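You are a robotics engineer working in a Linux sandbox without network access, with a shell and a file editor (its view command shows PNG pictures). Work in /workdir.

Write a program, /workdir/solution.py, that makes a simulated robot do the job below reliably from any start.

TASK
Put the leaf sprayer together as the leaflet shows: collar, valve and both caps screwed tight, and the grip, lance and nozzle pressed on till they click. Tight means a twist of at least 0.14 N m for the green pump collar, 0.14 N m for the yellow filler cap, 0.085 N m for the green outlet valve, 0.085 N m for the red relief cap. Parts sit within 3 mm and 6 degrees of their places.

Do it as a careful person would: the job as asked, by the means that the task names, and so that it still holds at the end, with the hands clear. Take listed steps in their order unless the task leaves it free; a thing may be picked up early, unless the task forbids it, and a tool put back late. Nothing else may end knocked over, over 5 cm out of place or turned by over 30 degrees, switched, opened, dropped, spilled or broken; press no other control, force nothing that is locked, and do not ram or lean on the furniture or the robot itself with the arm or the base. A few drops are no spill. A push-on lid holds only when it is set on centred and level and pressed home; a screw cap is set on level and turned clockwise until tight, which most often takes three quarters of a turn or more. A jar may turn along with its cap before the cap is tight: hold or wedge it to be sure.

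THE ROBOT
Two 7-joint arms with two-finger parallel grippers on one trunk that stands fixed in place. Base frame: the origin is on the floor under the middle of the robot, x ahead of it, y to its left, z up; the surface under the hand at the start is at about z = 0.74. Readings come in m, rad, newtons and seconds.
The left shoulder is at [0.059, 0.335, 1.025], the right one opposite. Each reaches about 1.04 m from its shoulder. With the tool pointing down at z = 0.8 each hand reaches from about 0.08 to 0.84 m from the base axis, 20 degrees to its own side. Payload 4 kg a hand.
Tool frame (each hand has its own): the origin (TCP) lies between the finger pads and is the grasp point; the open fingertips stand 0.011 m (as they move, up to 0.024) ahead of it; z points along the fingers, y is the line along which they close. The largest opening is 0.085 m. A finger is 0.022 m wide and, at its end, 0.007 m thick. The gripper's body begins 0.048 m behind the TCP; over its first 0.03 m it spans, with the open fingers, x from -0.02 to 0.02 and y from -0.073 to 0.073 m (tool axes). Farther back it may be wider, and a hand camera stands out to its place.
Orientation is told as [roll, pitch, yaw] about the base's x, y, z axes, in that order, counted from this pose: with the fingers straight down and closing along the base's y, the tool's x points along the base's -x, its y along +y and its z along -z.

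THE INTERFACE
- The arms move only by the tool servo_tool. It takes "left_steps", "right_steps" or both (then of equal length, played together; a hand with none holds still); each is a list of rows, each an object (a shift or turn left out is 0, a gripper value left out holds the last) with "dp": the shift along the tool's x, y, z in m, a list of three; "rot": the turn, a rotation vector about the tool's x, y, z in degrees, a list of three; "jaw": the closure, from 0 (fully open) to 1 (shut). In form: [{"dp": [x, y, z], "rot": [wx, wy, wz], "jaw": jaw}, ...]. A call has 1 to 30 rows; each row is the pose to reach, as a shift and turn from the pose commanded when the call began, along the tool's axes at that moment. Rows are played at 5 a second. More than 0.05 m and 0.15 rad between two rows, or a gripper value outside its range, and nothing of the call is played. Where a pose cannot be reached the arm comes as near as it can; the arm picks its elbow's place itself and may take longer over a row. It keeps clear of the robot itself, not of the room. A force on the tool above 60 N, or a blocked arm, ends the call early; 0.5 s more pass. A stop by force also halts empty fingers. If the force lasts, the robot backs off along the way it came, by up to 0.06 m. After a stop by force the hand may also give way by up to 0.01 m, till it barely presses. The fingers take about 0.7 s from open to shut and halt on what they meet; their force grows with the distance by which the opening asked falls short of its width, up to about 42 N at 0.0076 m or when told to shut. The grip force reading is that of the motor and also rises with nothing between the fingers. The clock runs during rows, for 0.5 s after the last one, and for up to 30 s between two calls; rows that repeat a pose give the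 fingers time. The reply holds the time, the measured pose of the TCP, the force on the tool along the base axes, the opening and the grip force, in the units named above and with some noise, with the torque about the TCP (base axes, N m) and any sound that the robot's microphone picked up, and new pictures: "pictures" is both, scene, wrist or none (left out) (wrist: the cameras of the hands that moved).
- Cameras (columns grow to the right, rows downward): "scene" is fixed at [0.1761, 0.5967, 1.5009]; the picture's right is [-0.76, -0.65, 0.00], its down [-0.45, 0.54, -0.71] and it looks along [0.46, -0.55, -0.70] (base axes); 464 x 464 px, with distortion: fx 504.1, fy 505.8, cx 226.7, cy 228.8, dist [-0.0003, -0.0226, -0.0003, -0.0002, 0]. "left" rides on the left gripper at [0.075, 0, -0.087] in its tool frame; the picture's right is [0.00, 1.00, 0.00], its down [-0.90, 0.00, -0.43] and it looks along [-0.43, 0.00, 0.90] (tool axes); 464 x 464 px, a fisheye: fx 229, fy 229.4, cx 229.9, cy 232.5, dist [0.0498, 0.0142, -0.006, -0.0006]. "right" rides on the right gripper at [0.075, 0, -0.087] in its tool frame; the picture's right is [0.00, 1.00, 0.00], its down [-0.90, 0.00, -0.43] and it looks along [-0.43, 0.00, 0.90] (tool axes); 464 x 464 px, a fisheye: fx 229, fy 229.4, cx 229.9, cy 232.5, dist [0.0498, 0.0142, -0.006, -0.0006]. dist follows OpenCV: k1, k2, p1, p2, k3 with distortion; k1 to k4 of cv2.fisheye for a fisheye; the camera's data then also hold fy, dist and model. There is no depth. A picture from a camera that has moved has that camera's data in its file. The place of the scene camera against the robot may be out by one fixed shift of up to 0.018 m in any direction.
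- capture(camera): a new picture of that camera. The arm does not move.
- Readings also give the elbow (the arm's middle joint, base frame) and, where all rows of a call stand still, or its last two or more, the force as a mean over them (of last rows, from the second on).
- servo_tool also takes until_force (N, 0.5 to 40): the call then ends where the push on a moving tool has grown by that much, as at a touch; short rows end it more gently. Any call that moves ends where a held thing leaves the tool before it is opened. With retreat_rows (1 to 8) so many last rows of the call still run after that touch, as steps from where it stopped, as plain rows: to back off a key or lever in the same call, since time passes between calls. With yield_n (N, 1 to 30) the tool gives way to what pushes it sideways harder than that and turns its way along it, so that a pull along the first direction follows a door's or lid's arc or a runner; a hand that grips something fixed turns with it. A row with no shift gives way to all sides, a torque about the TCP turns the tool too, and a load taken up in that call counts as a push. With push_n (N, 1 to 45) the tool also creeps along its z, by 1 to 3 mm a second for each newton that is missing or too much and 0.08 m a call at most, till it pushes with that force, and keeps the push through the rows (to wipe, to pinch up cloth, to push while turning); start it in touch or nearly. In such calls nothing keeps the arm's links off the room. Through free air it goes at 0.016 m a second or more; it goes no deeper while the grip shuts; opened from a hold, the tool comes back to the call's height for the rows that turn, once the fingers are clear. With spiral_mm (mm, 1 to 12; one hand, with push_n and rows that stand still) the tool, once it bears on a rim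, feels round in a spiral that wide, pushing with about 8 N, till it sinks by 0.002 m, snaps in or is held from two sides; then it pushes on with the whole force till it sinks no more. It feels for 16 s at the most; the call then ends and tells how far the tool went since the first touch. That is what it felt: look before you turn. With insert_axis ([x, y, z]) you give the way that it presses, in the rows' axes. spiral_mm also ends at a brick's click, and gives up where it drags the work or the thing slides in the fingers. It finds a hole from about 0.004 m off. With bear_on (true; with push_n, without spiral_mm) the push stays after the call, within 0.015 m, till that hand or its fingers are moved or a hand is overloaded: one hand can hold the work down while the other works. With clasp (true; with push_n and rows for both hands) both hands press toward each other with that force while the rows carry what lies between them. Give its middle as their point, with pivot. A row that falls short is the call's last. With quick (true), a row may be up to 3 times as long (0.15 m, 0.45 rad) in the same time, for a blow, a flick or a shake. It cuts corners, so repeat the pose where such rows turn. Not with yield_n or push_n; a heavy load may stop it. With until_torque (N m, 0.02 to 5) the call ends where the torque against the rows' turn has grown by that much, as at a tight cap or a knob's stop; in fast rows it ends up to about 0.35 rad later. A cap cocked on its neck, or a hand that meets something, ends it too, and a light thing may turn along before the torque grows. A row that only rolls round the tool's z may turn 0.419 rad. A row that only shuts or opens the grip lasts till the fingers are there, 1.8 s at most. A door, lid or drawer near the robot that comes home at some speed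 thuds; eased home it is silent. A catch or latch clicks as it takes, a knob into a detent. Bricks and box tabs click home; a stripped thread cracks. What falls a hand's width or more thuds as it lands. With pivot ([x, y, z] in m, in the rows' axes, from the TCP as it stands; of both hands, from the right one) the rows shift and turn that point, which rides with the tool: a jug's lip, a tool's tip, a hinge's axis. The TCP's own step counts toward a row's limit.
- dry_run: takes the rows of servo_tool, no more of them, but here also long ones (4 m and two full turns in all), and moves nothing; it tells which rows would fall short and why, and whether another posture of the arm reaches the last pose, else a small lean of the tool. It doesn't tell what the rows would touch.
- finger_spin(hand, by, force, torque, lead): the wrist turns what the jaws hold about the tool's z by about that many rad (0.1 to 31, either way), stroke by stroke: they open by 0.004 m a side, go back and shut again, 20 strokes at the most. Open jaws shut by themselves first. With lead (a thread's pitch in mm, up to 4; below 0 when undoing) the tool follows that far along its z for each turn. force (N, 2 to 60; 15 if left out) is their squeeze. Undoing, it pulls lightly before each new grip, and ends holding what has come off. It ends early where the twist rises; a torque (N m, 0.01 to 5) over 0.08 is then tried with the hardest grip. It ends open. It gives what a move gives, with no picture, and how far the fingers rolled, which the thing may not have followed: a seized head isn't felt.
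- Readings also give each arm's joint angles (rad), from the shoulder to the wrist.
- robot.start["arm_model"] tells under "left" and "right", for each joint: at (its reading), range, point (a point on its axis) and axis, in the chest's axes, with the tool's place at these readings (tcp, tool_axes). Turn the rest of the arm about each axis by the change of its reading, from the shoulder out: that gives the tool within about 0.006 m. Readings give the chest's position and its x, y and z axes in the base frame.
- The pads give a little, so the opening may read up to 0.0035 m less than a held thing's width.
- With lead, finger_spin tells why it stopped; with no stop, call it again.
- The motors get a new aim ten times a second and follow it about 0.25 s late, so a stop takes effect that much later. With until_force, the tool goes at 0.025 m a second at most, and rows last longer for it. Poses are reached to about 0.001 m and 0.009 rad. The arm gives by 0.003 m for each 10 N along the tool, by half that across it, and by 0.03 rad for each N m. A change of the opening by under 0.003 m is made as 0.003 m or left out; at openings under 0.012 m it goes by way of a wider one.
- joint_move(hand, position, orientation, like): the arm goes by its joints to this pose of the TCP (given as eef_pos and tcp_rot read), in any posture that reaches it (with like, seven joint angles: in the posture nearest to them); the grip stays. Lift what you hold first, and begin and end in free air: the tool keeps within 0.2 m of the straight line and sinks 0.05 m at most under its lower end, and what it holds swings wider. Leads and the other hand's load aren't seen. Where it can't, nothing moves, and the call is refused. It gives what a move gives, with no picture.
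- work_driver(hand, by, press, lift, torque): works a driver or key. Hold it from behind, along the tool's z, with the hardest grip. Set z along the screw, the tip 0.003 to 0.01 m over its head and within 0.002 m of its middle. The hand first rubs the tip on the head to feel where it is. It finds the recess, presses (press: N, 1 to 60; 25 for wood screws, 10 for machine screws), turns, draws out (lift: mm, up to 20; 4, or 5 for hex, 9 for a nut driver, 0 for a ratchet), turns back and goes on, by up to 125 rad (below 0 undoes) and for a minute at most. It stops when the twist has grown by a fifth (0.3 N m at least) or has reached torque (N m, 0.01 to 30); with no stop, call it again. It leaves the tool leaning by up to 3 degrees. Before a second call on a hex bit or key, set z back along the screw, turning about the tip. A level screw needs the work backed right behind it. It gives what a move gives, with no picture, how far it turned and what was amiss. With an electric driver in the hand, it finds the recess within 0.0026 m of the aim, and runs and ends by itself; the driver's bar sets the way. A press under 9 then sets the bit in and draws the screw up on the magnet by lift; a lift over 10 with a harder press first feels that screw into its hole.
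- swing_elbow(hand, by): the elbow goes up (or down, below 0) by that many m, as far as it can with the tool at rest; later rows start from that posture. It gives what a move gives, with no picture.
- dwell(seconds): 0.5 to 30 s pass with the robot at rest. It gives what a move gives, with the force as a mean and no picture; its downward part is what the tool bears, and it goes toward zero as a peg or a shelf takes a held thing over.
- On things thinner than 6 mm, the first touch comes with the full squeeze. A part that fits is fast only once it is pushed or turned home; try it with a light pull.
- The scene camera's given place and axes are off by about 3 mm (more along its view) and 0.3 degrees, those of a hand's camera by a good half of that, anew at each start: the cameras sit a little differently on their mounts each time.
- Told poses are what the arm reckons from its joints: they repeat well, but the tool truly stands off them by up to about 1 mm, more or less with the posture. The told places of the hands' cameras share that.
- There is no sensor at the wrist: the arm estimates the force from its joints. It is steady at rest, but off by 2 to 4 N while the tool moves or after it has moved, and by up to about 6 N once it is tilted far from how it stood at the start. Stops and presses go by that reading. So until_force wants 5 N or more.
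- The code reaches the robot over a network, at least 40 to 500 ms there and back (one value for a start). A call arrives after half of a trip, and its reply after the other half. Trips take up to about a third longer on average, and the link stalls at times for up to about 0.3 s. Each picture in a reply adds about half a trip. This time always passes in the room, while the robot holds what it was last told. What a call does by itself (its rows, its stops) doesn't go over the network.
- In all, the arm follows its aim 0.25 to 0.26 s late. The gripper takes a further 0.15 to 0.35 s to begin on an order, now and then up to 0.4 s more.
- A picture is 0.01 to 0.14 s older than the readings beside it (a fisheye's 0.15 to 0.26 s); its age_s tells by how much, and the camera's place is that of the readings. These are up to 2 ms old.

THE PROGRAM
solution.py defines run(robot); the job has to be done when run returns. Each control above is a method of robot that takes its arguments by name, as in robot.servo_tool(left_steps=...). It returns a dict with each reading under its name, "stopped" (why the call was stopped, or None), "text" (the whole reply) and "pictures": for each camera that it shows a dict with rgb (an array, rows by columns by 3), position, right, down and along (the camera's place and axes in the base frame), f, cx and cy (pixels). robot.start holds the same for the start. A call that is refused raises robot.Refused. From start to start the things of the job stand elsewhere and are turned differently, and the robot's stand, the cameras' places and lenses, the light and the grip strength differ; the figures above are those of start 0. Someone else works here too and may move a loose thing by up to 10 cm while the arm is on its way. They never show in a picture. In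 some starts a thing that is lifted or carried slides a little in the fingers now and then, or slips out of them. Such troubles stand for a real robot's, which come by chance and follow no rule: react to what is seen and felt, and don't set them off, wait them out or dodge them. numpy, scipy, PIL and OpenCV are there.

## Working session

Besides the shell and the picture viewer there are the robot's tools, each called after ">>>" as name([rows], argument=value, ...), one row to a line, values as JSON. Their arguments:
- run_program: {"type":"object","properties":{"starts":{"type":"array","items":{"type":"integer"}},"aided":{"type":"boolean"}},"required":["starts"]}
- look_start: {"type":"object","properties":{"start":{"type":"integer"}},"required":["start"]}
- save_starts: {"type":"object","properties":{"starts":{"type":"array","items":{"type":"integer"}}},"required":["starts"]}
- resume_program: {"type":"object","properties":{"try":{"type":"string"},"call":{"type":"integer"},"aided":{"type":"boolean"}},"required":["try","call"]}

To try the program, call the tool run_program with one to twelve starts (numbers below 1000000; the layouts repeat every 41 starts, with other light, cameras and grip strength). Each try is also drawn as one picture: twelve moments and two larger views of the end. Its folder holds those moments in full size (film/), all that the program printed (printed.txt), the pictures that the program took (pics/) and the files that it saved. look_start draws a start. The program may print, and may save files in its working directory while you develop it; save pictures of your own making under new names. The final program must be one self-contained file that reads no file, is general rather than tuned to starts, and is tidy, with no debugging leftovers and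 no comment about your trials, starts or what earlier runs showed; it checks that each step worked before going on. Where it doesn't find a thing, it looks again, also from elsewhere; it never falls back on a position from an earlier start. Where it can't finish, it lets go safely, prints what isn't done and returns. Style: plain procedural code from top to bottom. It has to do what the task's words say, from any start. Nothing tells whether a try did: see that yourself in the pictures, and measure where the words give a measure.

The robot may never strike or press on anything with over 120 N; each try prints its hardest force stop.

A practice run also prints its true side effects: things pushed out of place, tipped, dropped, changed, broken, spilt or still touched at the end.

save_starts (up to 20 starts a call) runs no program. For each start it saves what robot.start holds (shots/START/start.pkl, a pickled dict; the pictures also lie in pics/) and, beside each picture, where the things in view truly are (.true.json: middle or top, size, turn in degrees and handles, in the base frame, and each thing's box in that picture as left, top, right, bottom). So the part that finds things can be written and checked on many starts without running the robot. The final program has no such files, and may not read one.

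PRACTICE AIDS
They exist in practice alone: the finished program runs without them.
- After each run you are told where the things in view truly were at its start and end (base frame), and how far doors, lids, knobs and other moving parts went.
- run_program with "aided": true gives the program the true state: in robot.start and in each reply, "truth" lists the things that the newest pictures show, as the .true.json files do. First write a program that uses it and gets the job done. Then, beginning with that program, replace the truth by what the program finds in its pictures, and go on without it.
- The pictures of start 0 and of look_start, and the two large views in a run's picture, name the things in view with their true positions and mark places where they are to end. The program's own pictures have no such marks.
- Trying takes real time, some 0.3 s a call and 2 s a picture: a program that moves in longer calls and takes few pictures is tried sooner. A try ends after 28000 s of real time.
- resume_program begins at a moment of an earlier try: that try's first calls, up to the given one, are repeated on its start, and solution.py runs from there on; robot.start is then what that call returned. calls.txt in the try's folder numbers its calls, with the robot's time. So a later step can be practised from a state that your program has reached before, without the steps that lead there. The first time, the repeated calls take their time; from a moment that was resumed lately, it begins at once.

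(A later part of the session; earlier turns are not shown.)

```bash
cd /workdir && cat src/a_const.py src/b_geom.py src/c_world.py
```

```text
"""Puts the leaf sprayer together as its leaflet shows.

Lengths are in mm and angles in degrees; only joint angles are in rad. A pose is a 4 x 4 matrix.
A part's own frame has its origin in the middle of its lower end and its z along its axis.
"""
import functools
import itertools
from types import SimpleNamespace

import cv2
import numpy as np
from scipy import ndimage
from scipy.spatial.transform import Rotation

X, Y, Z = np.eye(3)
DOWNWARD = np.diag([-1.0, 1.0, -1.0, 1.0])
HANDS = ("left", "right")
NOTHING = np.zeros((0, 16))

SHOULDER = np.array([60.0, 330.0, 1025.0])
UPPER_ARM, FOREARM, WRIST_TO_TCP, REACH = 420.8, 314.3, 309.5, 718
JOINT_LIMITS = np.array([2.0, 2.1, 2.9, 2.45, 2.3, 1.95, 2.85])
JOINT_STIFFNESS = 1.16e6  # N mm per rad
FULL_OPENING = 85.2
CAMERA = np.array([75.0, 0.0, -87.0])

TABLE_TOP, BOARD_TOP, TANK_HEIGHT = 740.0, 748.6, 95.0
HOVER = 16
THREAD_LEAD, FREE_TURN = 3, 700  # mm a turn; the degrees that a cap goes before it begins to bind
TANK_WEIGHT, TANK_HOLD = 3, 0.018  # N; the twist in N m that friction holds the tank against, for each N on it

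# The stands on the board, from its middle: x, y, radius, height.
STANDS = [(70, 340, 13, 20), (60, 260, 19, 10), (60, 180, 21, 20), (100, -350, 13, 30),
          (-70, 335, 14, 14), (-110, 245, 15, 5), (-110, -305, 13, 10)]

# The tank's necks: x, y, and their turned sections as for the parts.
PUMP, FILLER, RELIEF, OUTLET = (0, 58), (0, -60), (-36, 0), (36, 0)
NECKS = {PUMP: [(95, 115, 21.5), (115, 122, 16.75)], FILLER: [(95, 113, 25)],
         RELIEF: [(95, 112, 9.5)], OUTLET: [(95, 112, 9.5)]}
BORES = {PUMP: (120.9, 14.3), FILLER: (111.9, 20.4), RELIEF: (109.6, 6.1), OUTLET: (109.6, 6.1)}

# The parts in the leaflet's order.
#   sections: turned sections (from z, to z, radius[, radius at the upper end]); colours: one for each section
#   holes: rims (z, radius) in the end faces
#   width, bands: the opening at which the fingers hold it, and the stretches of its axis where they may
#   neck, mouth, rest: where it goes, the height at which it meets its partner, the height at which it comes to rest
#   drop: how far it may fall when it is let go; home: its height once it is screwed or pressed on
#   twist: the least twist in N m, for those that are screwed on
PARTS = {
    "seal": dict(sections=[(0, 8, 21.5)], colours=["coral"], holes=[(0, 17.5), (8, 17.5)],
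                 width=8, bands=[(0, 8)], neck=PUMP, mouth=122, rest=115.2, drop=7.5),
    "barrel": dict(sections=[(0, 88, 13.75), (88, 96, 21)], colours=["black"] * 2, holes=[(96, 11.8)],
                   width=42, bands=[(88, 96)], neck=PUMP, mouth=123, rest=35.4, drop=6),
    "ball": dict(sections=[(0, 18.8, 9.4)], colours=["blue"], holes=[],
                 width=19, bands=[(5.4, 13.4)], neck=PUMP, mouth=131.4, rest=39, drop=91),
    "plunger": dict(sections=[(0, 11, 10.5), (11, 107, 4), (107, 109, 4, 2.5)], colours=["coral", None, None], holes=[],
                    width=8, bands=[(75, 107)], neck=PUMP, mouth=131.4, rest=57.9, drop=0),
    "collar": dict(sections=[(0, 33, 26.7)], colours=["green"], holes=[(0, 22), (33, 4.7)],
                   width=54, bands=[(0, 33)], neck=PUMP, mouth=167, rest=110.9, drop=1, home=104.9, twist=0.14),
    "grip": dict(sections=[(0, 14, 9.5), (14, 24, 20), (24, 29, 20, 15)], colours=["black"] * 3, holes=[],
                 width=40, bands=[(14, 24)], neck=PUMP, mouth=167, rest=156, drop=0, home=154.9),
    "poppet": dict(sections=[(0, 18, 5.5), (18, 28, 9.5)], colours=["brass"] * 2, holes=[],
                   width=19, bands=[(18, 28)], neck=RELIEF, mouth=112, rest=93.4, drop=4),
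    "strainer": dict(sections=[(0, 3, 18, 20), (3, 42, 20), (42, 52, 25)], colours=["white"] * 3, holes=[(52, 17.5)],
                     width=50, bands=[(42, 52)], neck=FILLER, mouth=113, rest=70.4, drop=5),
    "red cap": dict(sections=[(0, 28, 14.75)], colours=["red"], holes=[(0, 10.25), (28, 2)],
                    width=30, bands=[(0, 28)], neck=RELIEF, mouth=122, rest=106.4, drop=1, home=100.4, twist=0.085),
    "yellow cap": dict(sections=[(0, 27, 29.5)], colours=["yellow"], holes=[(0, 25.25)],
                       width=59, bands=[(0, 27)], neck=FILLER, mouth=123, rest=107, drop=1, home=100.9, twist=0.14),
    "dip tube": dict(sections=[(0, 80, 4.5), (80, 96, 5.6), (96, 106, 9.5)], colours=["white"] * 3, holes=[(106, 2.5)],
                     width=19, bands=[(96, 106)], neck=OUTLET, mouth=112, rest=15.4, drop=4),
    "valve": dict(sections=[(0, 20, 15), (20, 24, 15, 12.6), (24, 45, 12.6), (45, 59, 10.6)], colours=["green"] * 4,
                  holes=[(0, 10.7), (59, 5.2)],
                  width=21, bands=[(45, 59)], neck=OUTLET, mouth=122, rest=105.9, drop=1, home=99.9, twist=0.085),
    "lance": dict(sections=[(0, 12, 4.75), (12, 29, 9), (29, 75, 4.5), (75, 89, 8)], colours=["brass"] * 4, holes=[(89, 5)],
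                  width=16, bands=[(75, 89)], neck=OUTLET, mouth=159, rest=147.9, drop=0, home=146.9),
    "filter": dict(sections=[(0, 11, 4.3), (11, 19, 7.9)], colours=[None, "blue"], holes=[(19, 2)],
                   width=16, bands=[(11, 19)], neck=OUTLET, mouth=236, rest=224.9, drop=1),
    "nozzle": dict(sections=[(0, 32, 12), (32, 34, 12, 10)], colours=["orange"] * 2, holes=[(0, 8.5)],
                   width=24, bands=[(0, 32), (0, 17)], neck=OUTLET, mouth=244, rest=230.6, drop=0, home=225),
}

# The nozzle's spout points along its x: the height of the spout's axis, and its sections.
SPOUT_HEIGHT, SPOUT = 26, [(10, 21, 6.5), (21, 26, 6.5, 3)]

# The valve's button: how far it stands out from the axis, from z, to z.
BUTTON = 20, 32, 44

# Colours by hue, saturation and value against the tank's white: a shade has the colour where all terms are above 0.
COLOURS = {
    "red": lambda h, s, v: [(h + 14) / 5, (13 - h) / 4, (s - 0.33) / 0.1, (v - 0.1) / 0.1],
    "coral": lambda h, s, v: [(h - 4) / 4, (21 - h) / 4, (s + 0.3 * v - 0.74) / 0.1, (v - 0.12) / 0.1],
    "orange": lambda h, s, v: [(h - 11) / 4, (31 - h) / 4, (s + 0.45 * v - h / 100 - 0.73) / 0.1, (v - 0.15) / 0.1],
    "brass": lambda h, s, v: [(h + 35 * s - 56) / 4, (h - 15 - 15 * np.minimum(v, 1)) / 4, (72 - h) / 5,
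                              (s - 0.13) / 0.1, (v - 0.1) / 0.1],
    "yellow": lambda h, s, v: [(h + 20 * s - 48) / 4, (58 - h) / 5, (s + 0.3 * v - 0.73) / 0.1, (v - 0.15) / 0.1],
    "green": lambda h, s, v: [(h - 65) / 15, (170 - h) / 15, (s - 0.15) / 0.1, (v - 0.04) / 0.05],
    "blue": lambda h, s, v: [(h - 200) / 10, (262 - h) / 10, (s - 0.18) / 0.1, (v - 0.12) / 0.1],
    "black": lambda h, s, v: [(np.maximum(0.55 - 0.58 * s, 0.22) - v) / 0.1],
    "white": lambda h, s, v: [(0.52 - s - 0.33 * np.minimum(v, 1)) / 0.1, (v - 0.33) / 0.1],
}

state = SimpleNamespace()


# ---------------------------------------------------------------- geometry

def unit(v):
    return v / np.sqrt(np.square(v).sum(-1, keepdims=True) + 1e-24)


def pose(p=(0, 0, 0), R=np.eye(3)):
    T = np.eye(4)
    T[:3, :3], T[:3, 3] = R, p
    return T


def turn(axis, degrees):
    """A pose that turns about an axis through the origin."""
    return pose(R=cv2.Rodrigues(np.radians(np.multiply(axis, degrees)))[0])


def inverse(T):
    return pose(-T[:3, 3] @ T[:3, :3], T[:3, :3].T)


def carry(T, points):
    return np.asarray(points, float) @ T[:3, :3].T + T[:3, 3]


def shifted(T, by):
    return pose(T[:3, 3] + by, T[:3, :3])


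def nudged(T, step):
    """T shifted by step[:3] (mm) and turned about its own origin by step[3:] (degrees)."""
    return pose(T[:3, 3] + step[:3], turn(step[3:6], 1)[:3, :3] @ T[:3, :3])


def swung(T, point, degrees):
    """T turned about the upright line through the point."""
    return pose(point) @ turn(Z, degrees) @ pose(-point) @ T


def angle(a, b):
    return np.degrees(np.arccos(np.clip(np.dot(a, b), -1, 1)))


def gap(A, B):
    """Distance (mm) and angle (degrees) between two poses."""
    return np.linalg.norm(A[:3, 3] - B[:3, 3]), angle(1, (np.sum(A[:3, :3] * B[:3, :3]) - 1) / 2)


def heading(v):
    return np.degrees(np.arctan2(v[1], v[0]))


def wrapped(degrees):
    return (degrees + 180) % 360 - 180


def line(A, B, step=40, bend=8):
    """Poses on the straight way from A to B, without A."""
    far, bent = gap(A, B)
    n = int(max(far / step, bent / bend)) + 1
    whole = np.r_[B[:3, 3] - A[:3, 3], Rotation.from_matrix(B[:3, :3] @ A[:3, :3].T).as_rotvec(degrees=True)]
    return [nudged(A, whole * k / n) for k in range(1, n + 1)]


# A solid is a row: its pose (3 x 4), its three half sizes, and 1 for a cylinder or 0 for a box.

def box(x0, x1, y0, y1, z0, z1, cylinder=0):
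    low, high = np.array([x0, y0, z0], float), np.array([x1, y1, z1], float)
    return np.r_[pose((low + high) / 2)[:3].ravel(), abs(high - low) / 2, cylinder]


def cylinder(r, z0, z1, x=0, y=0):
    return box(x - r, x + r, y - r, y + r, z0, z1, 1)


def placed(T, solids):
    solids = np.array(solids, float).reshape(-1, 16)
    frames = T[:3, :3] @ solids[:, :12].reshape(-1, 3, 4)
    frames[:, :, 3] += T[:3, 3]
    return np.c_[frames.reshape(-1, 12), solids[:, 12:]]


def within(solids, points):
    """The points in the frame of each solid."""
    frames = solids[:, :12].reshape(-1, 3, 4)
    return (points - frames[:, None, :, 3]) @ frames[:, :, :3]


def distances(solids, points):
    """Signed distance from each solid to each point."""
    p = abs(within(solids, points))
    curved = solids[:, 15] > 0
    p[curved, :, 0] = np.hypot(p[curved, :, 0], p[curved, :, 1])
    p[curved, :, 1] = 0
    p -= solids[:, None, 12:15]
    return np.linalg.norm(np.maximum(p, 0), axis=2) + np.minimum(p.max(2), 0)


def clearance(solids, points, enough=25):
    """The least distance between the solids and the points, counted up to enough."""
    groups = np.resize(points, (len(points) // 24 + 1, 24, 3))
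    centres = groups.mean(1)
    near = distances(solids, centres) < np.sqrt(np.square(groups - centres[:, None]).sum(2).max(1)) + enough
    return min(enough, distances(solids[near.any(1)], groups[near.any(0)].reshape(-1, 3)).min()) if near.any() else enough


def hidden(solids, eye, points, grow=0.0):
    """Which of the points lie behind a solid as seen from the eye."""
    if len(solids) > 8 and len(points):
        centre = points.mean(0)
        spread = np.linalg.norm(points - centre, axis=1).max()
        along = np.linspace(eye, centre, 16)
        room = np.linspace(0, spread, 16) + np.linalg.norm(centre - eye) / 30 + abs(grow) * 2
        solids = solids[(distances(solids, along) < room).any(1)]
    o = within(solids, eye[None])
    d = within(solids, points) - o + 1e-9
    half = solids[:, None, 12:15] + grow
    a, b = (-half - o) / d, (half - o) / d
    a, b = np.minimum(a, b).T, np.maximum(a, b).T
    enter, leave = np.maximum(np.maximum(a[0], a[1]), a[2]).T, np.minimum(np.minimum(b[0], b[1]), b[2]).T
    dd = d[..., 0] ** 2 + d[..., 1] ** 2
    middle = -(o[..., 0] * d[..., 0] + o[..., 1] * d[..., 1]) / dd
    spread = middle ** 2 - (o[..., 0] ** 2 + o[..., 1] ** 2 - half[..., 0] ** 2) / dd
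    spread = np.where(solids[:, 15:] > 0, np.sqrt(np.maximum(spread, 0)), np.inf)
    enter, leave = np.maximum(enter, middle - spread), np.minimum(leave, middle + spread)
    return ((enter < leave) & (enter < 1) & (leave > 0)).any(0)


def skin(solids, spacing, grow=0):
    """Points that cover the surface of the solids."""
    points = []
    for s in solids:
        axes = [np.linspace(-h, h, int(2 * h / spacing) + 2) for h in s[12:15] + grow]
        p = np.stack(np.meshgrid(*axes), -1).reshape(-1, 3)
        p = p[(abs(p) > s[12:15] + grow - 1e-6).any(1)]
        if s[15]:
            p[:, :2] = unit(p[:, :2]) * abs(p[:, :2]).max(1, keepdims=True)
        points.append(carry(s[:12].reshape(3, 4), p))
    return np.vstack(points)


# ---------------------------------------------------------------- the hand and the arm

def tip(width):
    """How far the fingertips stand ahead of the TCP at this opening."""
    return np.sqrt(57.5 ** 2 - (width / 2 - 5.5) ** 2) - 33


def link(y0, z0, y1, z1, half_thickness, half_width):
    length = np.hypot(y1 - y0, z1 - z0)
    T = pose((0, y0, z0)) @ turn(X, np.degrees(np.arctan2(y0 - y1, z1 - z0)))
    return placed(T, box(-half_width, half_width, -half_thickness, half_thickness, -3, length + 3))[0]


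@functools.lru_cache(None)
def hand_shape(width, spare=4):
    """The hand at this opening in its tool frame: the solids, and points on their skin, with room to spare at the body."""
    y, z = width / 2, tip(width)
    finger = [box(-11, 11, y, y + 7.5, z - 38, z), box(-8, 8, y + 7, y + 13.5, z - 38, z - 6)]
    links = [link(y + 9, z - 34, y + 25, z - 50, 6, 13), link(y + 25, z - 50, 59 + width / 20, -64 - width / 4, 6, 13),
             link(y + 7, z - 45, 13, -77, 5, 19), link(59 + width / 20, -64 - width / 4, 30, -84, 6, 13)]
    finger, links = [np.vstack([s, placed(turn(Z, 180), s)]) for s in (finger, links)]
    body = np.array([box(-20, 20, -22, 22, -70, -48), box(-32, 32, -40, 40, -100, -66), cylinder(40, -160, -96),
                     cylinder(46, -330, -160), box(-58, -30, -19, 19, -123, -83), box(35, 84, -46, 46, -166, -128)])
    camera = np.array([box(60, 97, -18, 18, -118, -81)])
    points = [skin(finger, 5), skin(links, 9, spare / 4), skin(body[:1], 9), skin(body[1:], 15, spare), skin(camera, 10, spare)]
    return np.vstack([finger, links, body]), np.vstack(points)


def mirrored(hand, T):
    """The right arm is the mirror image of the left one."""
    return T * np.outer([1, -1, 1, 1], [1, -1, 1, 1]) if hand == "right" else T


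def wrist(T):
    return T[:3, 3] - WRIST_TO_TCP * T[:3, 2]


def posture(hand, T, like=None, beyond=0):
    """Joint angles, elbow up, that put the tool at T, or None. With like: the nearest ones, whatever the limits.

    The limits leave some room in reserve; beyond tells what share of it may be used.
    """
    T = mirrored(hand, T)
    w = wrist(T) - SHOULDER
    far, from_other_shoulder = np.linalg.norm(w), np.hypot(w[0], w[1] + 2 * SHOULDER[1])
    if like is None and not (290 - 10 * beyond < far < REACH + 12 * beyond and from_other_shoulder > 195 - 15 * beyond):
        return None
    q1 = -np.arctan2(w[1], w[0])
    q4 = np.arccos(np.clip((far ** 2 - UPPER_ARM ** 2 - FOREARM ** 2) / (2 * UPPER_ARM * FOREARM), -1, 1))
    q2 = np.arccos(w[2] / far) - np.arctan2(FOREARM * np.sin(q4), UPPER_ARM + FOREARM * np.cos(q4))
    c, s, cp, sp = np.cos(q1), np.sin(q1), np.cos(q2 + q4), np.sin(q2 + q4)
    M = np.array([[cp * c, -cp * s, -sp], [s, c, 0], [sp * c, -sp * s, cp]]) @ T[:3, :3]
    found = []
    for bend in (1, -1):
        q5, q7 = np.arctan2(bend * M[1, 2], bend * M[0, 2]), np.arctan2(-bend * M[2, 1], bend * M[2, 0])
        q = np.array([q1, q2, 0, q4, q5, bend * np.arccos(np.clip(M[2, 2], -1, 1)), q7])
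        if like is not None:
            found.append(q + 2 * np.pi * np.round((like - q) / (2 * np.pi)))
        elif (abs(q) < JOINT_LIMITS + 0.12 * beyond).all():
            return q
    return min(found, key=lambda q: abs(q - like).sum(), default=None)


def tool_pose(hand, q):
    q = np.degrees(q)
    T = pose(SHOULDER) @ turn(Z, -q[0]) @ turn(Y, q[1]) @ pose(UPPER_ARM * Z) @ turn(Z, q[2]) @ turn(Y, q[3])
    return mirrored(hand, T @ pose(FOREARM * Z) @ turn(Z, q[4]) @ turn(Y, q[5]) @ turn(Z, q[6] + 180) @ pose(WRIST_TO_TCP * Z))


# ---------------------------------------------------------------- what stands on the table

def height(name):
    return PARTS[name]["sections"][-1][1]


def middle(name, T):
    return carry(T, height(name) / 2 * Z)


def spun_like(name, T, like):
    """The pose T of a part; a round one is turned about its axis to be as near as it can to the pose like."""
    return T if name == "nozzle" else T @ turn(Z, heading(T[:3, :3].T @ like[:3, 0]))


def turned_pieces(name):
    """The frame, the section and the colour of each turned piece of a part."""
    pieces = [(np.eye(4), s, colour or "plain") for s, colour in zip(PARTS[name]["sections"], PARTS[name]["colours"])]
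    return pieces + [(pose(SPOUT_HEIGHT * Z) @ turn(Y, 90), s, "orange") for s in SPOUT if name == "nozzle"]


@functools.lru_cache(None)
def part_solids(name):
    if name == "seal":
        return np.vstack([placed(turn(Z, a), box(17.5, 21.3, -3, 3, 0, 8)) for a in range(0, 360, 15)])
    return np.vstack([placed(frame, cylinder((s[2] + s[-1]) / 2, s[0], s[1])) for frame, s, _ in turned_pieces(name)])


def part_hull(name):
    """The solids of a part that a hand keeps clear of. The valve's button may point any way."""
    return np.vstack([part_solids(name), cylinder(*BUTTON) if name == "valve" else NOTHING])


@functools.lru_cache(None)
def part_skin(name):
    return skin(part_solids(name), 6)


def tank_solids(skip=None):
    """The tank with all that is on it so far, in its own frame."""
    solids = [box(-60, 60, -100, 100, 0, TANK_HEIGHT), box(-8, 8, -152, -100, 24, 88)]
    solids += [cylinder(r, z0, z1, *neck) for neck, sections in NECKS.items() for z0, z1, r in sections]
    return np.vstack(solids + [placed(T, part_hull(name)) for name, T in state.mounted.items() if name != skip])


def stands():
    return placed(state.board, [cylinder(r, 0, h, x, y) for x, y, r, h in STANDS])


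def screens(name):
    """What may hide this part from a camera: the leaflet, the stands, the tank and the other parts."""
    leaflet = placed(state.board @ pose((178, 0, -9)) @ turn(Y, 28), box(0, 60, 25, 495, -20, 315))
    others = [placed(T, part_hull(n)) for n, T in state.loose.items() if n != name]
    return np.vstack([leaflet, stands(), placed(state.tank, tank_solids(name))] + others)


def slab(top):
    """A solid that covers the whole table up to this height."""
    return box(200, 1200, -1200, 1200, 600, top)


def floors():
    return np.vstack([slab(TABLE_TOP), placed(state.board, box(-150, 150, -400, 400, -20, 0))])


def obstacles(skip=None):
    """All that the hands keep clear of. Till the tank is found, that is the whole space where it may stand."""
    if state.tank is None:
        return np.array([slab(TABLE_TOP), box(400, 900, -600, 600, 600, TABLE_TOP + 140), box(770, 1100, -100, 600, 600, 1020)])
    return np.vstack([floors(), screens(skip)])


def floor_under(point):
    """The height of the table, the board or the tank's top at this place."""
    if (abs(carry(inverse(state.tank), point)[:2]) < [60, 100]).all():
        return BOARD_TOP + TANK_HEIGHT
    return BOARD_TOP if (abs(carry(inverse(state.board), point)[:2]) < [150, 400]).all() else TABLE_TOP


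def floors_near(point, radius=12):
    return [floor_under(point + radius * d) for d in (X, -X, Y, -Y)]


def on_neck(name, z):
    """The pose in the tank's frame of a part that stands on its neck at this height."""
    return pose((*PARTS[name]["neck"], z)) @ turn(Z, 180)
```

```bash
cd /workdir && cat src/d_motion.py src/e_vision.py
```

```text
# ---------------------------------------------------------------- moving

class Trouble(Exception):
    """A step did not go as planned."""


def order(control, **arguments):
    try:
        state.reading = getattr(state.robot, control)(**arguments)
    except state.robot.Refused as refusal:
        raise Trouble("the robot refused a move (%s)" % refusal)
    state.clicked |= any(sound in str(state.reading.get("heard")) for sound in ("click", "snap"))
    return state.reading


def measured(hand):
    R = Rotation.from_euler("xyz", state.reading[hand + "_tcp_rot"]).as_matrix()
    return pose(np.multiply(state.reading[hand + "_eef_pos"], 1000), R) @ DOWNWARD


def joints(hand):
    return np.array(state.reading[hand + "_joint angles"], float)


def opening(hand):
    return 1000 * state.reading[hand + "_grip_width"]


def force(hand):
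    return np.array(state.reading.get(hand + "_mean force", state.reading[hand + "_wrist_force"]), float)


def other(hand):
    return HANDS[hand == "left"]


def jaw(width):
    return float(np.clip(1 - width / FULL_OPENING, 0, 1))


def set_jaws(hand, width):
    order("servo_tool", **{hand + "_steps": [{"jaw": jaw(width)}]})
    return opening(hand)


def play(hand, poses, width=None, **options):
    """Plays the poses as rows and keeps track of the commanded pose. False if the rows were stopped."""
    while poses:
        start, rows = state.aim[hand], []
        for T in poses[:30]:
            D = inverse(start) @ T
            rot = Rotation.from_matrix(D[:3, :3]).as_rotvec(degrees=True)
            rows.append({"dp": (D[:3, 3] / 1000).tolist(), "rot": rot.tolist()})
            if width is not None:
                rows[-1]["jaw"] = jaw(width)
            if np.linalg.norm(rot) > 150:
                break
        played, poses = poses[:len(rows)], poses[len(rows):]
        reply = order("servo_tool", **{hand + "_steps": rows}, **options)
        state.aim[hand] = played[-1]
        if reply["stopped"]:
            here = measured(hand)
            way = [T for A, B in zip([start] + played, played) for T in line(A, B, 0.3, 0.3)]
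            on_the_way = "row's line" in reply["text"]
            state.aim[hand] = min(way, key=lambda T: np.hypot(*gap(T, here))) if on_the_way else here
            return False
    return True


def settle(hand):
    """With the tool in free air, its measured pose tells what the commanded one is. True if they agreed."""
    here = measured(hand)
    far, bent = gap(here, state.aim[hand])
    state.aim[hand] = here if far > 1.5 or bent > 1.2 else line(state.aim[hand], here, far / 2.5 + 1e-6, 360)[0]
    return far < 3 and bent < 2


def through(hand, goals, step):
    return [T for A, B in zip((state.aim[hand], *goals), goals) for T in line(A, B, step)]


def glide(hand, *goals, width=None, step=25):
    """Moves through free air along straight lines."""
    way = through(hand, goals, step)
    arrived = play(hand, way + way[-1:], width)
    return settle(hand) and arrived


def feel(hand, *goals, step=4.5, newtons=7):
    """Moves slowly through the goals and stops at a touch. Gives how far short of the last one the tool stands."""
    play(hand, through(hand, goals, step), until_force=newtons)
    return gap(measured(hand), goals[-1])[0]


def pushing(hand, T, newtons):
    """The pose to command so that the tool, held at T, pushes straight down with this force: the arm gives."""
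    push = -newtons * Z
    step = np.r_[0.15 * (push + T[:3, 2] * (T[:3, 2] @ push)), 0, 0, 0]
    elbow = np.multiply(state.reading[hand + "_elbow"], 1000)
    for joint in (mirrored(hand, pose(SHOULDER))[:3, 3], elbow, wrist(T)):
        give = np.cross(T[:3, 3] - joint, push) / JOINT_STIFFNESS
        step += np.r_[np.cross(give, T[:3, 3] - joint), np.degrees(give)]
    return nudged(T, step)


def load(hand, width=None):
    """Points that cover the hand and what it holds, in the tool's frame."""
    points = hand_shape(round(opening(hand) if width is None else width))[1]
    if state.held.get(hand):
        name, T = state.held[hand]
        points = np.vstack([points, carry(T, part_skin(name))])
    return points


def hand_solids(hand):
    return placed(measured(hand), hand_shape(round(opening(hand)))[0])


def outward(hand, point):
    """The level direction from the shoulder to the point."""
    return unit((point - mirrored(hand, pose(SHOULDER))[:3, 3]) * [1, 1, 0])


def raised(hand, T, points, level, lean):
    """T leant outward and lifted until the points are above the level, where the arm is neither stretched nor upright."""
    T = nudged(T, np.r_[0, 0, 0, lean * np.cross(outward(hand, T[:3, 3]), Z)])
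    T = mirrored(hand, shifted(T, max(0, level - carry(T, points)[:, 2].min()) * Z))
    w = wrist(T) - SHOULDER
    out = np.hypot(w[0], w[1])
    nearest = 0.22 * UPPER_ARM + np.sqrt(max(FOREARM ** 2 - (0.975 * UPPER_ARM - w[2]) ** 2, 0))
    farthest = np.sqrt(max((REACH - 1) ** 2 - w[2] ** 2, 0))
    return mirrored(hand, shifted(T, (np.clip(out, nearest, farthest) - out) * unit(w * [1, 1, 0])))


def swing(hand, A, B, qa, qb):
    """The tool's poses while the joints go evenly from qa to qb."""
    n = int(abs(qb - qa).max() / 0.02) + 2
    off = A[:3, 3] - tool_pose(hand, qa)[:3, 3]
    fine = [shifted(tool_pose(hand, qa + (qb - qa) * k / n), off * (1 - k / n)) for k in range(1, n)] + [B]
    way, last = [], A
    for T, following in zip(fine, fine[1:]):
        far, bent = gap(last, following)
        if far > 42 or bent > 7.8:
            way, last = way + line(last, T, 45, 8.2), T
    return way + line(last, B, 45, 8.2)


def is_free(start, way, points, solids, margin):
    """Whether the way keeps the margin, or at least as much room as there is at its ends."""
    margin = min([margin] + [clearance(solids, carry(T, points)) - 1 for T in (start, way[-1])])
    fine = (T for A, B in zip([start] + way, way) for T in line(A, B, 15, 5))
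    return all(clearance(solids, carry(T, points), max(margin, 0)) >= margin for T in fine)


def route(hand, goal, q_goal, points, by_joints):
    """A free way to the goal: the poses up, across and down, and the joint angles at the end of the way across."""
    start, solids = state.aim[hand], np.vstack([obstacles(), hand_solids(other(hand))])
    q_start, direct = posture(hand, start, joints(hand)), line(start, goal)
    near = gap(start, goal)[0] < 110 and abs(q_goal - q_start).max() < 0.6
    if near and not by_joints and is_free(start, direct, points, solids, 8):
        return [], direct, [], q_goal
    blanket, margin = np.vstack([solids, slab(TABLE_TOP + (150 if by_joints else 100))]), 50 if by_joints else 18
    for lean, level in itertools.product((0, 14), TABLE_TOP + np.array([125, 160, 200, 240, 290, 340])):
        A, B = raised(hand, start, points, level, lean), raised(hand, goal, points, level, lean)
        qa, qb = posture(hand, A, q_start), posture(hand, B, q_goal)
        up, across, down = line(start, A), swing(hand, A, B, qa, qb), line(B, goal)
        fine = (T for P, Q in zip([A] + across, across) for T in line(P, Q, 20, 5))
        if (is_free(start, up, points, solids, 10) and is_free(B, down, points, solids, 10)
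                and all(clearance(blanket, carry(T, points), 60) > margin for T in fine)):
            return up, across, down, qb
    raise Trouble("no free way for the %s hand" % hand)


def drive(hand, goal, width, by_joints):
    """Follows a free way to the goal, by the joints where the arm has to change its posture. True if it is there then."""
    q = posture(hand, goal)
    q = posture(hand, goal, beyond=1) if q is None else q
    if q is None:
        raise Trouble("the %s hand does not reach its place" % hand)
    by_joints = by_joints or q[5] * joints(hand)[5] < 0 or joints(hand)[1] < 0
    up, across, down, q = route(hand, goal, q, np.vstack([load(hand), load(hand, width)]), by_joints)
    if by_joints:
        unhindered = play(hand, up)
        if unhindered:
            rpy = Rotation.from_matrix((across[-1] @ DOWNWARD)[:3, :3]).as_euler("xyz")
            order("joint_move", hand=hand, position=(across[-1][:3, 3] / 1000).tolist(), orientation=rpy.tolist(),
                  like=q.tolist())
            state.aim[hand] = across[-1]
            unhindered = not state.reading["stopped"] and play(hand, down + [goal], width)
    else:
        way = up + across + down
        way = [T for before, T in zip([state.aim[hand]] + way, way) if max(gap(before, T)) > 0.01]
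        unhindered = play(hand, way + [goal], width)
    there = settle(hand)
    if not unhindered:
        raise Trouble("the %s hand was stopped on its way" % hand)
    return there


def travel(hand, goal, width=None):
    """Takes the hand to the goal after the other hand has made room. A goal that it fails at is shunned after that."""
    if state.at_work == other(hand):
        park(other(hand))
    state.at_work = hand
    state.shunned[hand].append(wrist(goal))
    if not (drive(hand, goal, width, False) or drive(hand, goal, width, True)):
        raise Trouble("the %s hand does not get to its place" % hand)
    state.shunned[hand].pop()
    if abs(joints(hand)[2]) > 0.9 and joints(hand)[1] > 0.45:
        order("swing_elbow", hand=hand, by=0.3)
        settle(hand)


def park(hand):
    state.at_work = hand
    for yaw in sorted((90, 180, 250), key=lambda a: abs(wrapped(a - heading(-mirrored(hand, state.aim[hand])[:3, 0])))):
        goal = mirrored(hand, pose((480, 560, 1000)) @ turn(Z, yaw) @ DOWNWARD)
        if posture(hand, goal) is not None:
            travel(hand, goal)
            break
    state.at_work = None


def reachable(hand, poses, beyond=0):
    """The posture at the first of the poses, if the arm gets from there to the others too."""
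    found = []
    for T in poses:
        found.append(posture(hand, T, beyond=beyond))
        shunned = any(np.linalg.norm(wrist(T) - place) < 35 for place in state.shunned[hand])
        if shunned or found[-1] is None or abs(found[-1] - found[0]).max() > 0.9:
            return None
    return found[0]


def effort(hand, q, before=None):
    """A price for a posture: for its distance from the one before, a nearly straight wrist and a stretched elbow."""
    before = joints(hand) if before is None else before
    return (0.35 * abs(q - before).max() + 1.5 * (q[5] * before[5] < 0) + 12 * max(0, 0.5 - abs(q[5]))
            + 4 * max(0, 0.7 - q[3]) + 10 * max(0, 0.3 - q[1]) + 2 * max(0, abs(q[6]) - 2.5))


def viewpoint(target, distance, hands, unlike, slope):
    """The hand and tool pose from which the target is best seen.

    If possible that is not from the places in unlike, and at least slope degrees away from straight above.
    """
    solids, choices = obstacles(), []
    blockers = solids[distances(solids, target[None])[:, 0] > 12]
    for hand in hands:
        hinge = np.cross(outward(hand, target), Z)
        for lean in range(0, 60, 12):
            for yaw in range(0, 360, 20):
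                T = pose(target) @ turn(hinge, lean) @ turn(Z, yaw) @ DOWNWARD @ pose((-18, 0, -distance))
                q = reachable(hand, [T])
                if q is not None:
                    sight = unit(carry(T, CAMERA) - target)
                    alike = sum(max(0, 32 - angle(sight, unit(eye - target))) for eye in unlike)
                    change = 2.5 * (state.at_work == other(hand))
                    steep = max(0, slope - angle(sight, Z))
                    choices.append((lean / 20 + effort(hand, q) + (alike + steep) / 6 + change, hand, T))
    best = None
    for price, hand, T in sorted(choices, key=lambda c: c[0]):
        if best and price >= best[0]:
            break
        if clearance(solids, carry(T, load(hand))) > 14:
            price += 8 * hidden(blockers, carry(T, CAMERA), target + 12 * np.array([X, -X, Y, -Y])).mean()
            if not best or price < best[0]:
                best = price, hand, T
    return best and best[1:]


# ---------------------------------------------------------------- seeing

def developed(hand, shot):
    """A picture from a hand camera, with what is needed to measure in it."""
    axes = np.array([shot["right"], shot["down"], shot["along"]], float)
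    return SimpleNamespace(hand=hand, rgb=np.float32(shot["rgb"]), told=pose(np.multiply(shot["position"], 1000), axes.T),
                           focal=np.array([shot["f"], shot["fy"]]), centre=np.array([shot["cx"], shot["cy"]]),
                           lens=np.r_[shot["dist"][::-1], 1], hands=np.vstack([hand_solids(h) for h in HANDS]))


def camera(picture):
    return picture.told @ state.mount[picture.hand]


def project(picture, points):
    p = carry(inverse(camera(picture)), points)
    off_axis = np.arctan2(np.hypot(p[..., 0], p[..., 1]), p[..., 2])[..., None]
    return picture.centre + picture.focal * unit(p[..., :2]) * off_axis * np.polyval(picture.lens, off_axis ** 2)


def sight(picture, pixel):
    """The direction in which the camera sees this pixel."""
    p, table = (pixel - picture.centre) / picture.focal, np.linspace(0, 1.5, 300)
    off_axis = np.interp(np.linalg.norm(p), table * np.polyval(picture.lens, table ** 2), table)
    return camera(picture)[:3, :3] @ np.r_[unit(p) * np.sin(off_axis), np.cos(off_axis)]


def in_frame(picture, pixels):
    inside = ((pixels > 3) & (pixels < np.array(picture.rgb.shape[1::-1]) - 4)).all(-1)
    return inside & (np.linalg.norm((pixels - picture.centre) / picture.focal, axis=-1) < 1.14)


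def shades(picture, pixels):
    """The colours at a table of pixels, as shares of white."""
    rgb = cv2.remap(picture.rgb, np.float32(pixels), None, cv2.INTER_LINEAR, borderMode=cv2.BORDER_REPLICATE)
    return rgb / state.white[picture.hand]


def likeness(colour, rgb):
    """From 0 to 1: how well a table of shades matches the colour."""
    h, s, v = cv2.split(cv2.cvtColor(np.float32(rgb), cv2.COLOR_RGB2HSV))
    return np.clip(0.5 + np.minimum.reduce(COLOURS[colour](np.where(h > 290, h - 360, h), s, v)), 0, 1)


def circle(frame, z, r, kind):
    """Points on a rim, their tangents and their kind."""
    a = np.linspace(0, 2 * np.pi, int(14 + 1.3 * r), endpoint=False)
    radial = np.c_[np.cos(a), np.sin(a), 0 * a]
    return carry(frame, r * radial + z * Z), np.cross(Z, radial) @ frame[:3, :3].T, np.full(len(a), kind, "U8")


@functools.lru_cache(None)
def drawing(name):
    """What the camera can make out of a thing: its rims, its turned pieces and its solids."""
    if name == "tank":
        r, rims, pieces = 9, [circle(pose((*neck, 0)), *bore, "hole") for neck, bore in BORES.items()], []
        for a, across, along in ((0, 60, 100), (90, 100, 60), (180, 60, 100), (270, 100, 60)):
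            frame = turn(Z, a) @ pose((across - r, 0, TANK_HEIGHT - r)) @ turn(X, 90)
            pieces.append((frame, (r - along, along - r, r), "white"))
        solids = [box(-60, 60, r - 100, 100 - r, 0, TANK_HEIGHT - r), box(r - 60, 60 - r, -100, 100, 0, TANK_HEIGHT - r),
                  box(r - 60, 60 - r, r - 100, 100 - r, 0, TANK_HEIGHT)]
        solids += [placed(frame, cylinder(r, *section[:2]))[0] for frame, section, _ in pieces]
        solids += [cylinder(NECKS[neck][-1][2], TANK_HEIGHT, bore[0], *neck) for neck, bore in BORES.items()]
        return rims, pieces, np.array(solids)
    pieces = turned_pieces(name)
    rims = [circle(frame, z, r, colour) for frame, s, colour in pieces for z, r in ((s[0], s[2]), (s[1], s[-1]))[len(s) - 3:]]
    rims += [circle(np.eye(4), z, r, "coral" if name == "seal" else "hole") for z, r in PARTS[name]["holes"]]
    return rims, pieces, part_solids(name)


def outline(name, eye):
    """The edges of a thing as seen from the eye, in its own frame: points, outward directions and kinds.

    The kind is the thing's colour (or "plain") on its silhouette, "hole" on the rim of a dark hole, else "inner".
    """
    if name == "ball":
        centre = height(name) / 2 * Z
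        facing = pose(centre, Rotation.align_vectors([eye - centre], [Z])[0].as_matrix())
        points, _, kinds = circle(facing, 0, height(name) / 2, "blue")
        return points, unit(points - centre), kinds
    rims, pieces, solids = drawing(name)
    curves = list(rims)
    for frame, s, colour in pieces:
        e, z = carry(inverse(frame), eye), np.linspace(s[0], s[1], int((s[1] - s[0]) / 3.5) + 3)[1:-1, None]
        slope = (s[-1] - s[2]) / (s[1] - s[0])
        cosine = (s[2] + slope * (e[2] - s[0])) / (np.hypot(e[0], e[1]) + 1e-9)
        for side in (1, -1) if abs(cosine) < 1 else ():
            a = np.arctan2(e[1], e[0]) + side * np.arccos(cosine)
            radial = np.array([np.cos(a), np.sin(a), 0])
            curves.append((carry(frame, (s[2] + slope * (z - s[0])) * radial + z * Z),
                           np.tile(frame[:3, :3] @ (Z + slope * radial), (len(z), 1)), np.full(len(z), colour, "U8")))
    points, tangents, kinds = map(np.concatenate, zip(*curves))
    view = unit(points - eye)
    outward = unit(np.cross(tangents, view))
    plus, minus = (hidden(solids, eye, eye + 3 * (points + side * outward - eye)) for side in (0.8, -0.8))
    hole = kinds == "hole"
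    flip = np.where(hole, (outward * np.cross(tangents, Z)).sum(1) < 0, plus & ~minus)
    outward[flip] *= -1
    kinds[(plus == minus) & ~hole] = "inner"
    keep = ~hidden(solids, eye, points - 0.5 * view, -0.25) & ((name != "tank") | (kinds != "inner"))
    return points[keep], outward[keep], kinds[keep]


def in_view(things, T, picture, blockers):
    """The edge points of the things (names and poses in the frame T) that the picture should show.

    Gives the points in that frame, their pixels, their outward directions in the picture, their kinds,
    and the share of all edge points that they make up.
    """
    eye, found, count = camera(picture)[:3, 3], [], 0
    for name, P in things.items():
        points, outward, kinds = outline(name, carry(inverse(T @ P), eye))
        points, outward, count = carry(P, points), outward @ P[:3, :3].T, count + len(points)
        for neighbour, Q in things.items():
            if neighbour != name and neighbour not in ("seal", "ball"):
                keep = ~hidden(placed(Q, drawing(neighbour)[2]), carry(inverse(T), eye), points, -0.3)
                points, outward, kinds = points[keep], outward[keep], kinds[keep]
        found.append((points, outward, kinds))
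    points, outward, kinds = map(np.concatenate, zip(*found))
    world = carry(T, points)
    pixels = project(picture, world)
    normals = unit(project(picture, carry(T, points + outward)) - pixels)
    keep = in_frame(picture, pixels) & ~hidden(picture.hands, eye, world, 1.2) & ~hidden(blockers, eye, world)
    return points[keep], pixels[keep], normals[keep], kinds[keep], keep.sum() / max(count, 1)


def across_edges(picture, pixels, normals, kinds, offsets):
    """Along lines across the edges: the shades, and their likeness to each edge's own colour."""
    rgb = shades(picture, pixels[:, None] + normals[:, None] * offsets[:, None])
    own = np.zeros(rgb.shape[:2])
    for colour in set(kinds) & set(COLOURS):
        own[kinds == colour] = likeness(colour, rgb[kinds == colour])
    return rgb, own


def matches(things, T, picture, blockers, reach, in_colour=True):
    """Pairs the edge points with edges in the picture within about reach pixels, and weighs each pair."""
    points, pixels, normals, kinds, _ = in_view(things, T, picture, blockers)
    kinds[np.isin(kinds, [] if in_colour else list(COLOURS))] = "plain"
    if not len(points):
        return points, pixels, normals, kinds, np.zeros(0)
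    offsets = np.arange(-1.5 * reach - 2, 1.5 * reach + 2.1, 0.5)
    rgb, own = across_edges(picture, pixels, normals, kinds, offsets)
    slope = 2 * ndimage.gaussian_filter1d(rgb, 1.1 + reach / 12, axis=1, order=1)
    light = slope.mean(2)
    strength = np.sqrt(light ** 2 + 2 * ((slope - light[..., None]) ** 2).sum(2))
    coloured = np.isin(kinds, list(COLOURS))
    inside, outside = (own[:, np.clip(np.arange(len(offsets)) + by, 0, len(offsets) - 1)] for by in (-3, 4))
    gate = np.where(coloured[:, None], 0.12 + 0.88 * inside * (1 - 0.8 * outside), 0.5 if reach < 5 else 0.25)
    gate[kinds == "hole"] = light[kinds == "hole"] > 0
    peak = (strength >= np.roll(strength, 1, 1)) & (strength > np.roll(strength, -1, 1))
    merit = peak * gate * np.tanh(strength / 0.09)
    best, row = (merit * np.exp(-(offsets / reach) ** 2))[:, 1:-1].argmax(1) + 1, np.arange(len(points))
    before, at, after = (strength[row, best + k] for k in (-1, 0, 1))
    found = offsets[best] + np.clip(0.25 * (before - after) / np.minimum(before - 2 * at + after, -1e-9), -0.25, 0.25)
    return points, pixels + normals * found[:, None], normals, kinds, merit[row, best]


def astray(picture, T, pair):
    """By how many pixels each edge point stands outside the edge that it was paired with."""
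    points, pixels, normals = pair[:3]
    return ((project(picture, carry(T, points)) - pixels) * normals).sum(1)


def fit(things, T, pictures, blockers, slack, pivot=None, reaches=(9, 6, 3, 2, 1.5), calibrate=False):
    """Moves the frame T till the edges of the things lie on those in the pictures.

    slack: how far it may be off, in mm along and in degrees about the axes of the pose pivot.
    With calibrate, the place of the camera on its hand is put right too.
    """
    pivot = T if pivot is None else pivot
    slack = np.r_[slack, 0.4, [1.5, 1.5, 1.5, 0.15, 0.15, 0.15] if calibrate else []]
    x, lever = np.zeros(len(slack)), inverse(pivot) @ T

    def moved(x):
        if calibrate:
            state.mount[pictures[0].hand] = nudged(np.eye(4), x[7:])
        return pivot @ nudged(np.eye(4), x[:6]) @ lever

    def misfit(x):
        T = moved(x)
        return np.concatenate([astray(picture, T, pair) + x[6] * (pair[3] != "hole") * (pair[3] != "inner")
                               for picture, pair in zip(pictures, pairs)])

    for reach in reaches:
        pairs = [matches(things, moved(x), picture, blockers, reach) for picture in pictures]
        weights, r, step = np.concatenate([pair[-1] for pair in pairs]), misfit(x), 0 * x
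        J = np.array([(misfit(x + 0.02 * d) - r) / 0.02 for d in np.eye(len(x))]).T
        for spread in np.array([1, 0.7, 0.5, 0.35, 0.35, 0.35]) * reach:
            w = weights / (1 + ((r + J @ step) / spread) ** 2) * 1.5 / (1 + reach)
            prior = 1 / (slack ** 2 + (x + step) ** 2 / 6)
            step = np.linalg.solve(J.T * w @ J + np.diag(prior), -J.T * w @ r - prior * x)
        x = x + step
    return moved(x)


def overlap(name, T, picture, blockers):
    """A rough measure, from 0 to 1, of how well a patch of the part's colour fills its silhouette."""
    _, pixels, normals, kinds, share = in_view({name: np.eye(4)}, T, picture, blockers)
    coloured = np.isin(kinds, list(COLOURS))
    if coloured.sum() < 6:
        return 0
    own = across_edges(picture, pixels, normals, kinds, np.array([-3.5, -1.5, 1.5, 3.5]))[1][coloured]
    return (own @ [0.5, 0.5, -0.5, -0.5]).mean() * share ** 0.3


def support(things, T, pictures, blockers, in_colour=True):
    """From 0 to 1: how closely the edges of the things lie on edges (of the right colour) in the pictures."""
    votes = weights = 0
    for picture in pictures:
        pair = matches(things, T, picture, blockers, 2, in_colour)
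        kinds, nearness = pair[3], 200 / np.linalg.norm(camera(picture)[:3, 3] - T[:3, 3])
        vote = np.minimum(pair[4] * np.where(np.isin(kinds, ("plain", "inner")), 2, 1.2), 1)
        vote = vote / (1 + (astray(picture, T, pair) / 1.3) ** 4)
        weight = np.where(kinds == "inner", 0.3, 1) * nearness
        votes, weights = votes + weight @ np.where(kinds == "inner", 0.4 + 0.6 * vote, vote), weights + weight.sum()
    return votes / (weights + 3)


def share_shown(things, T, picture, blockers):
    return in_view(things, T, picture, blockers)[-1]
```

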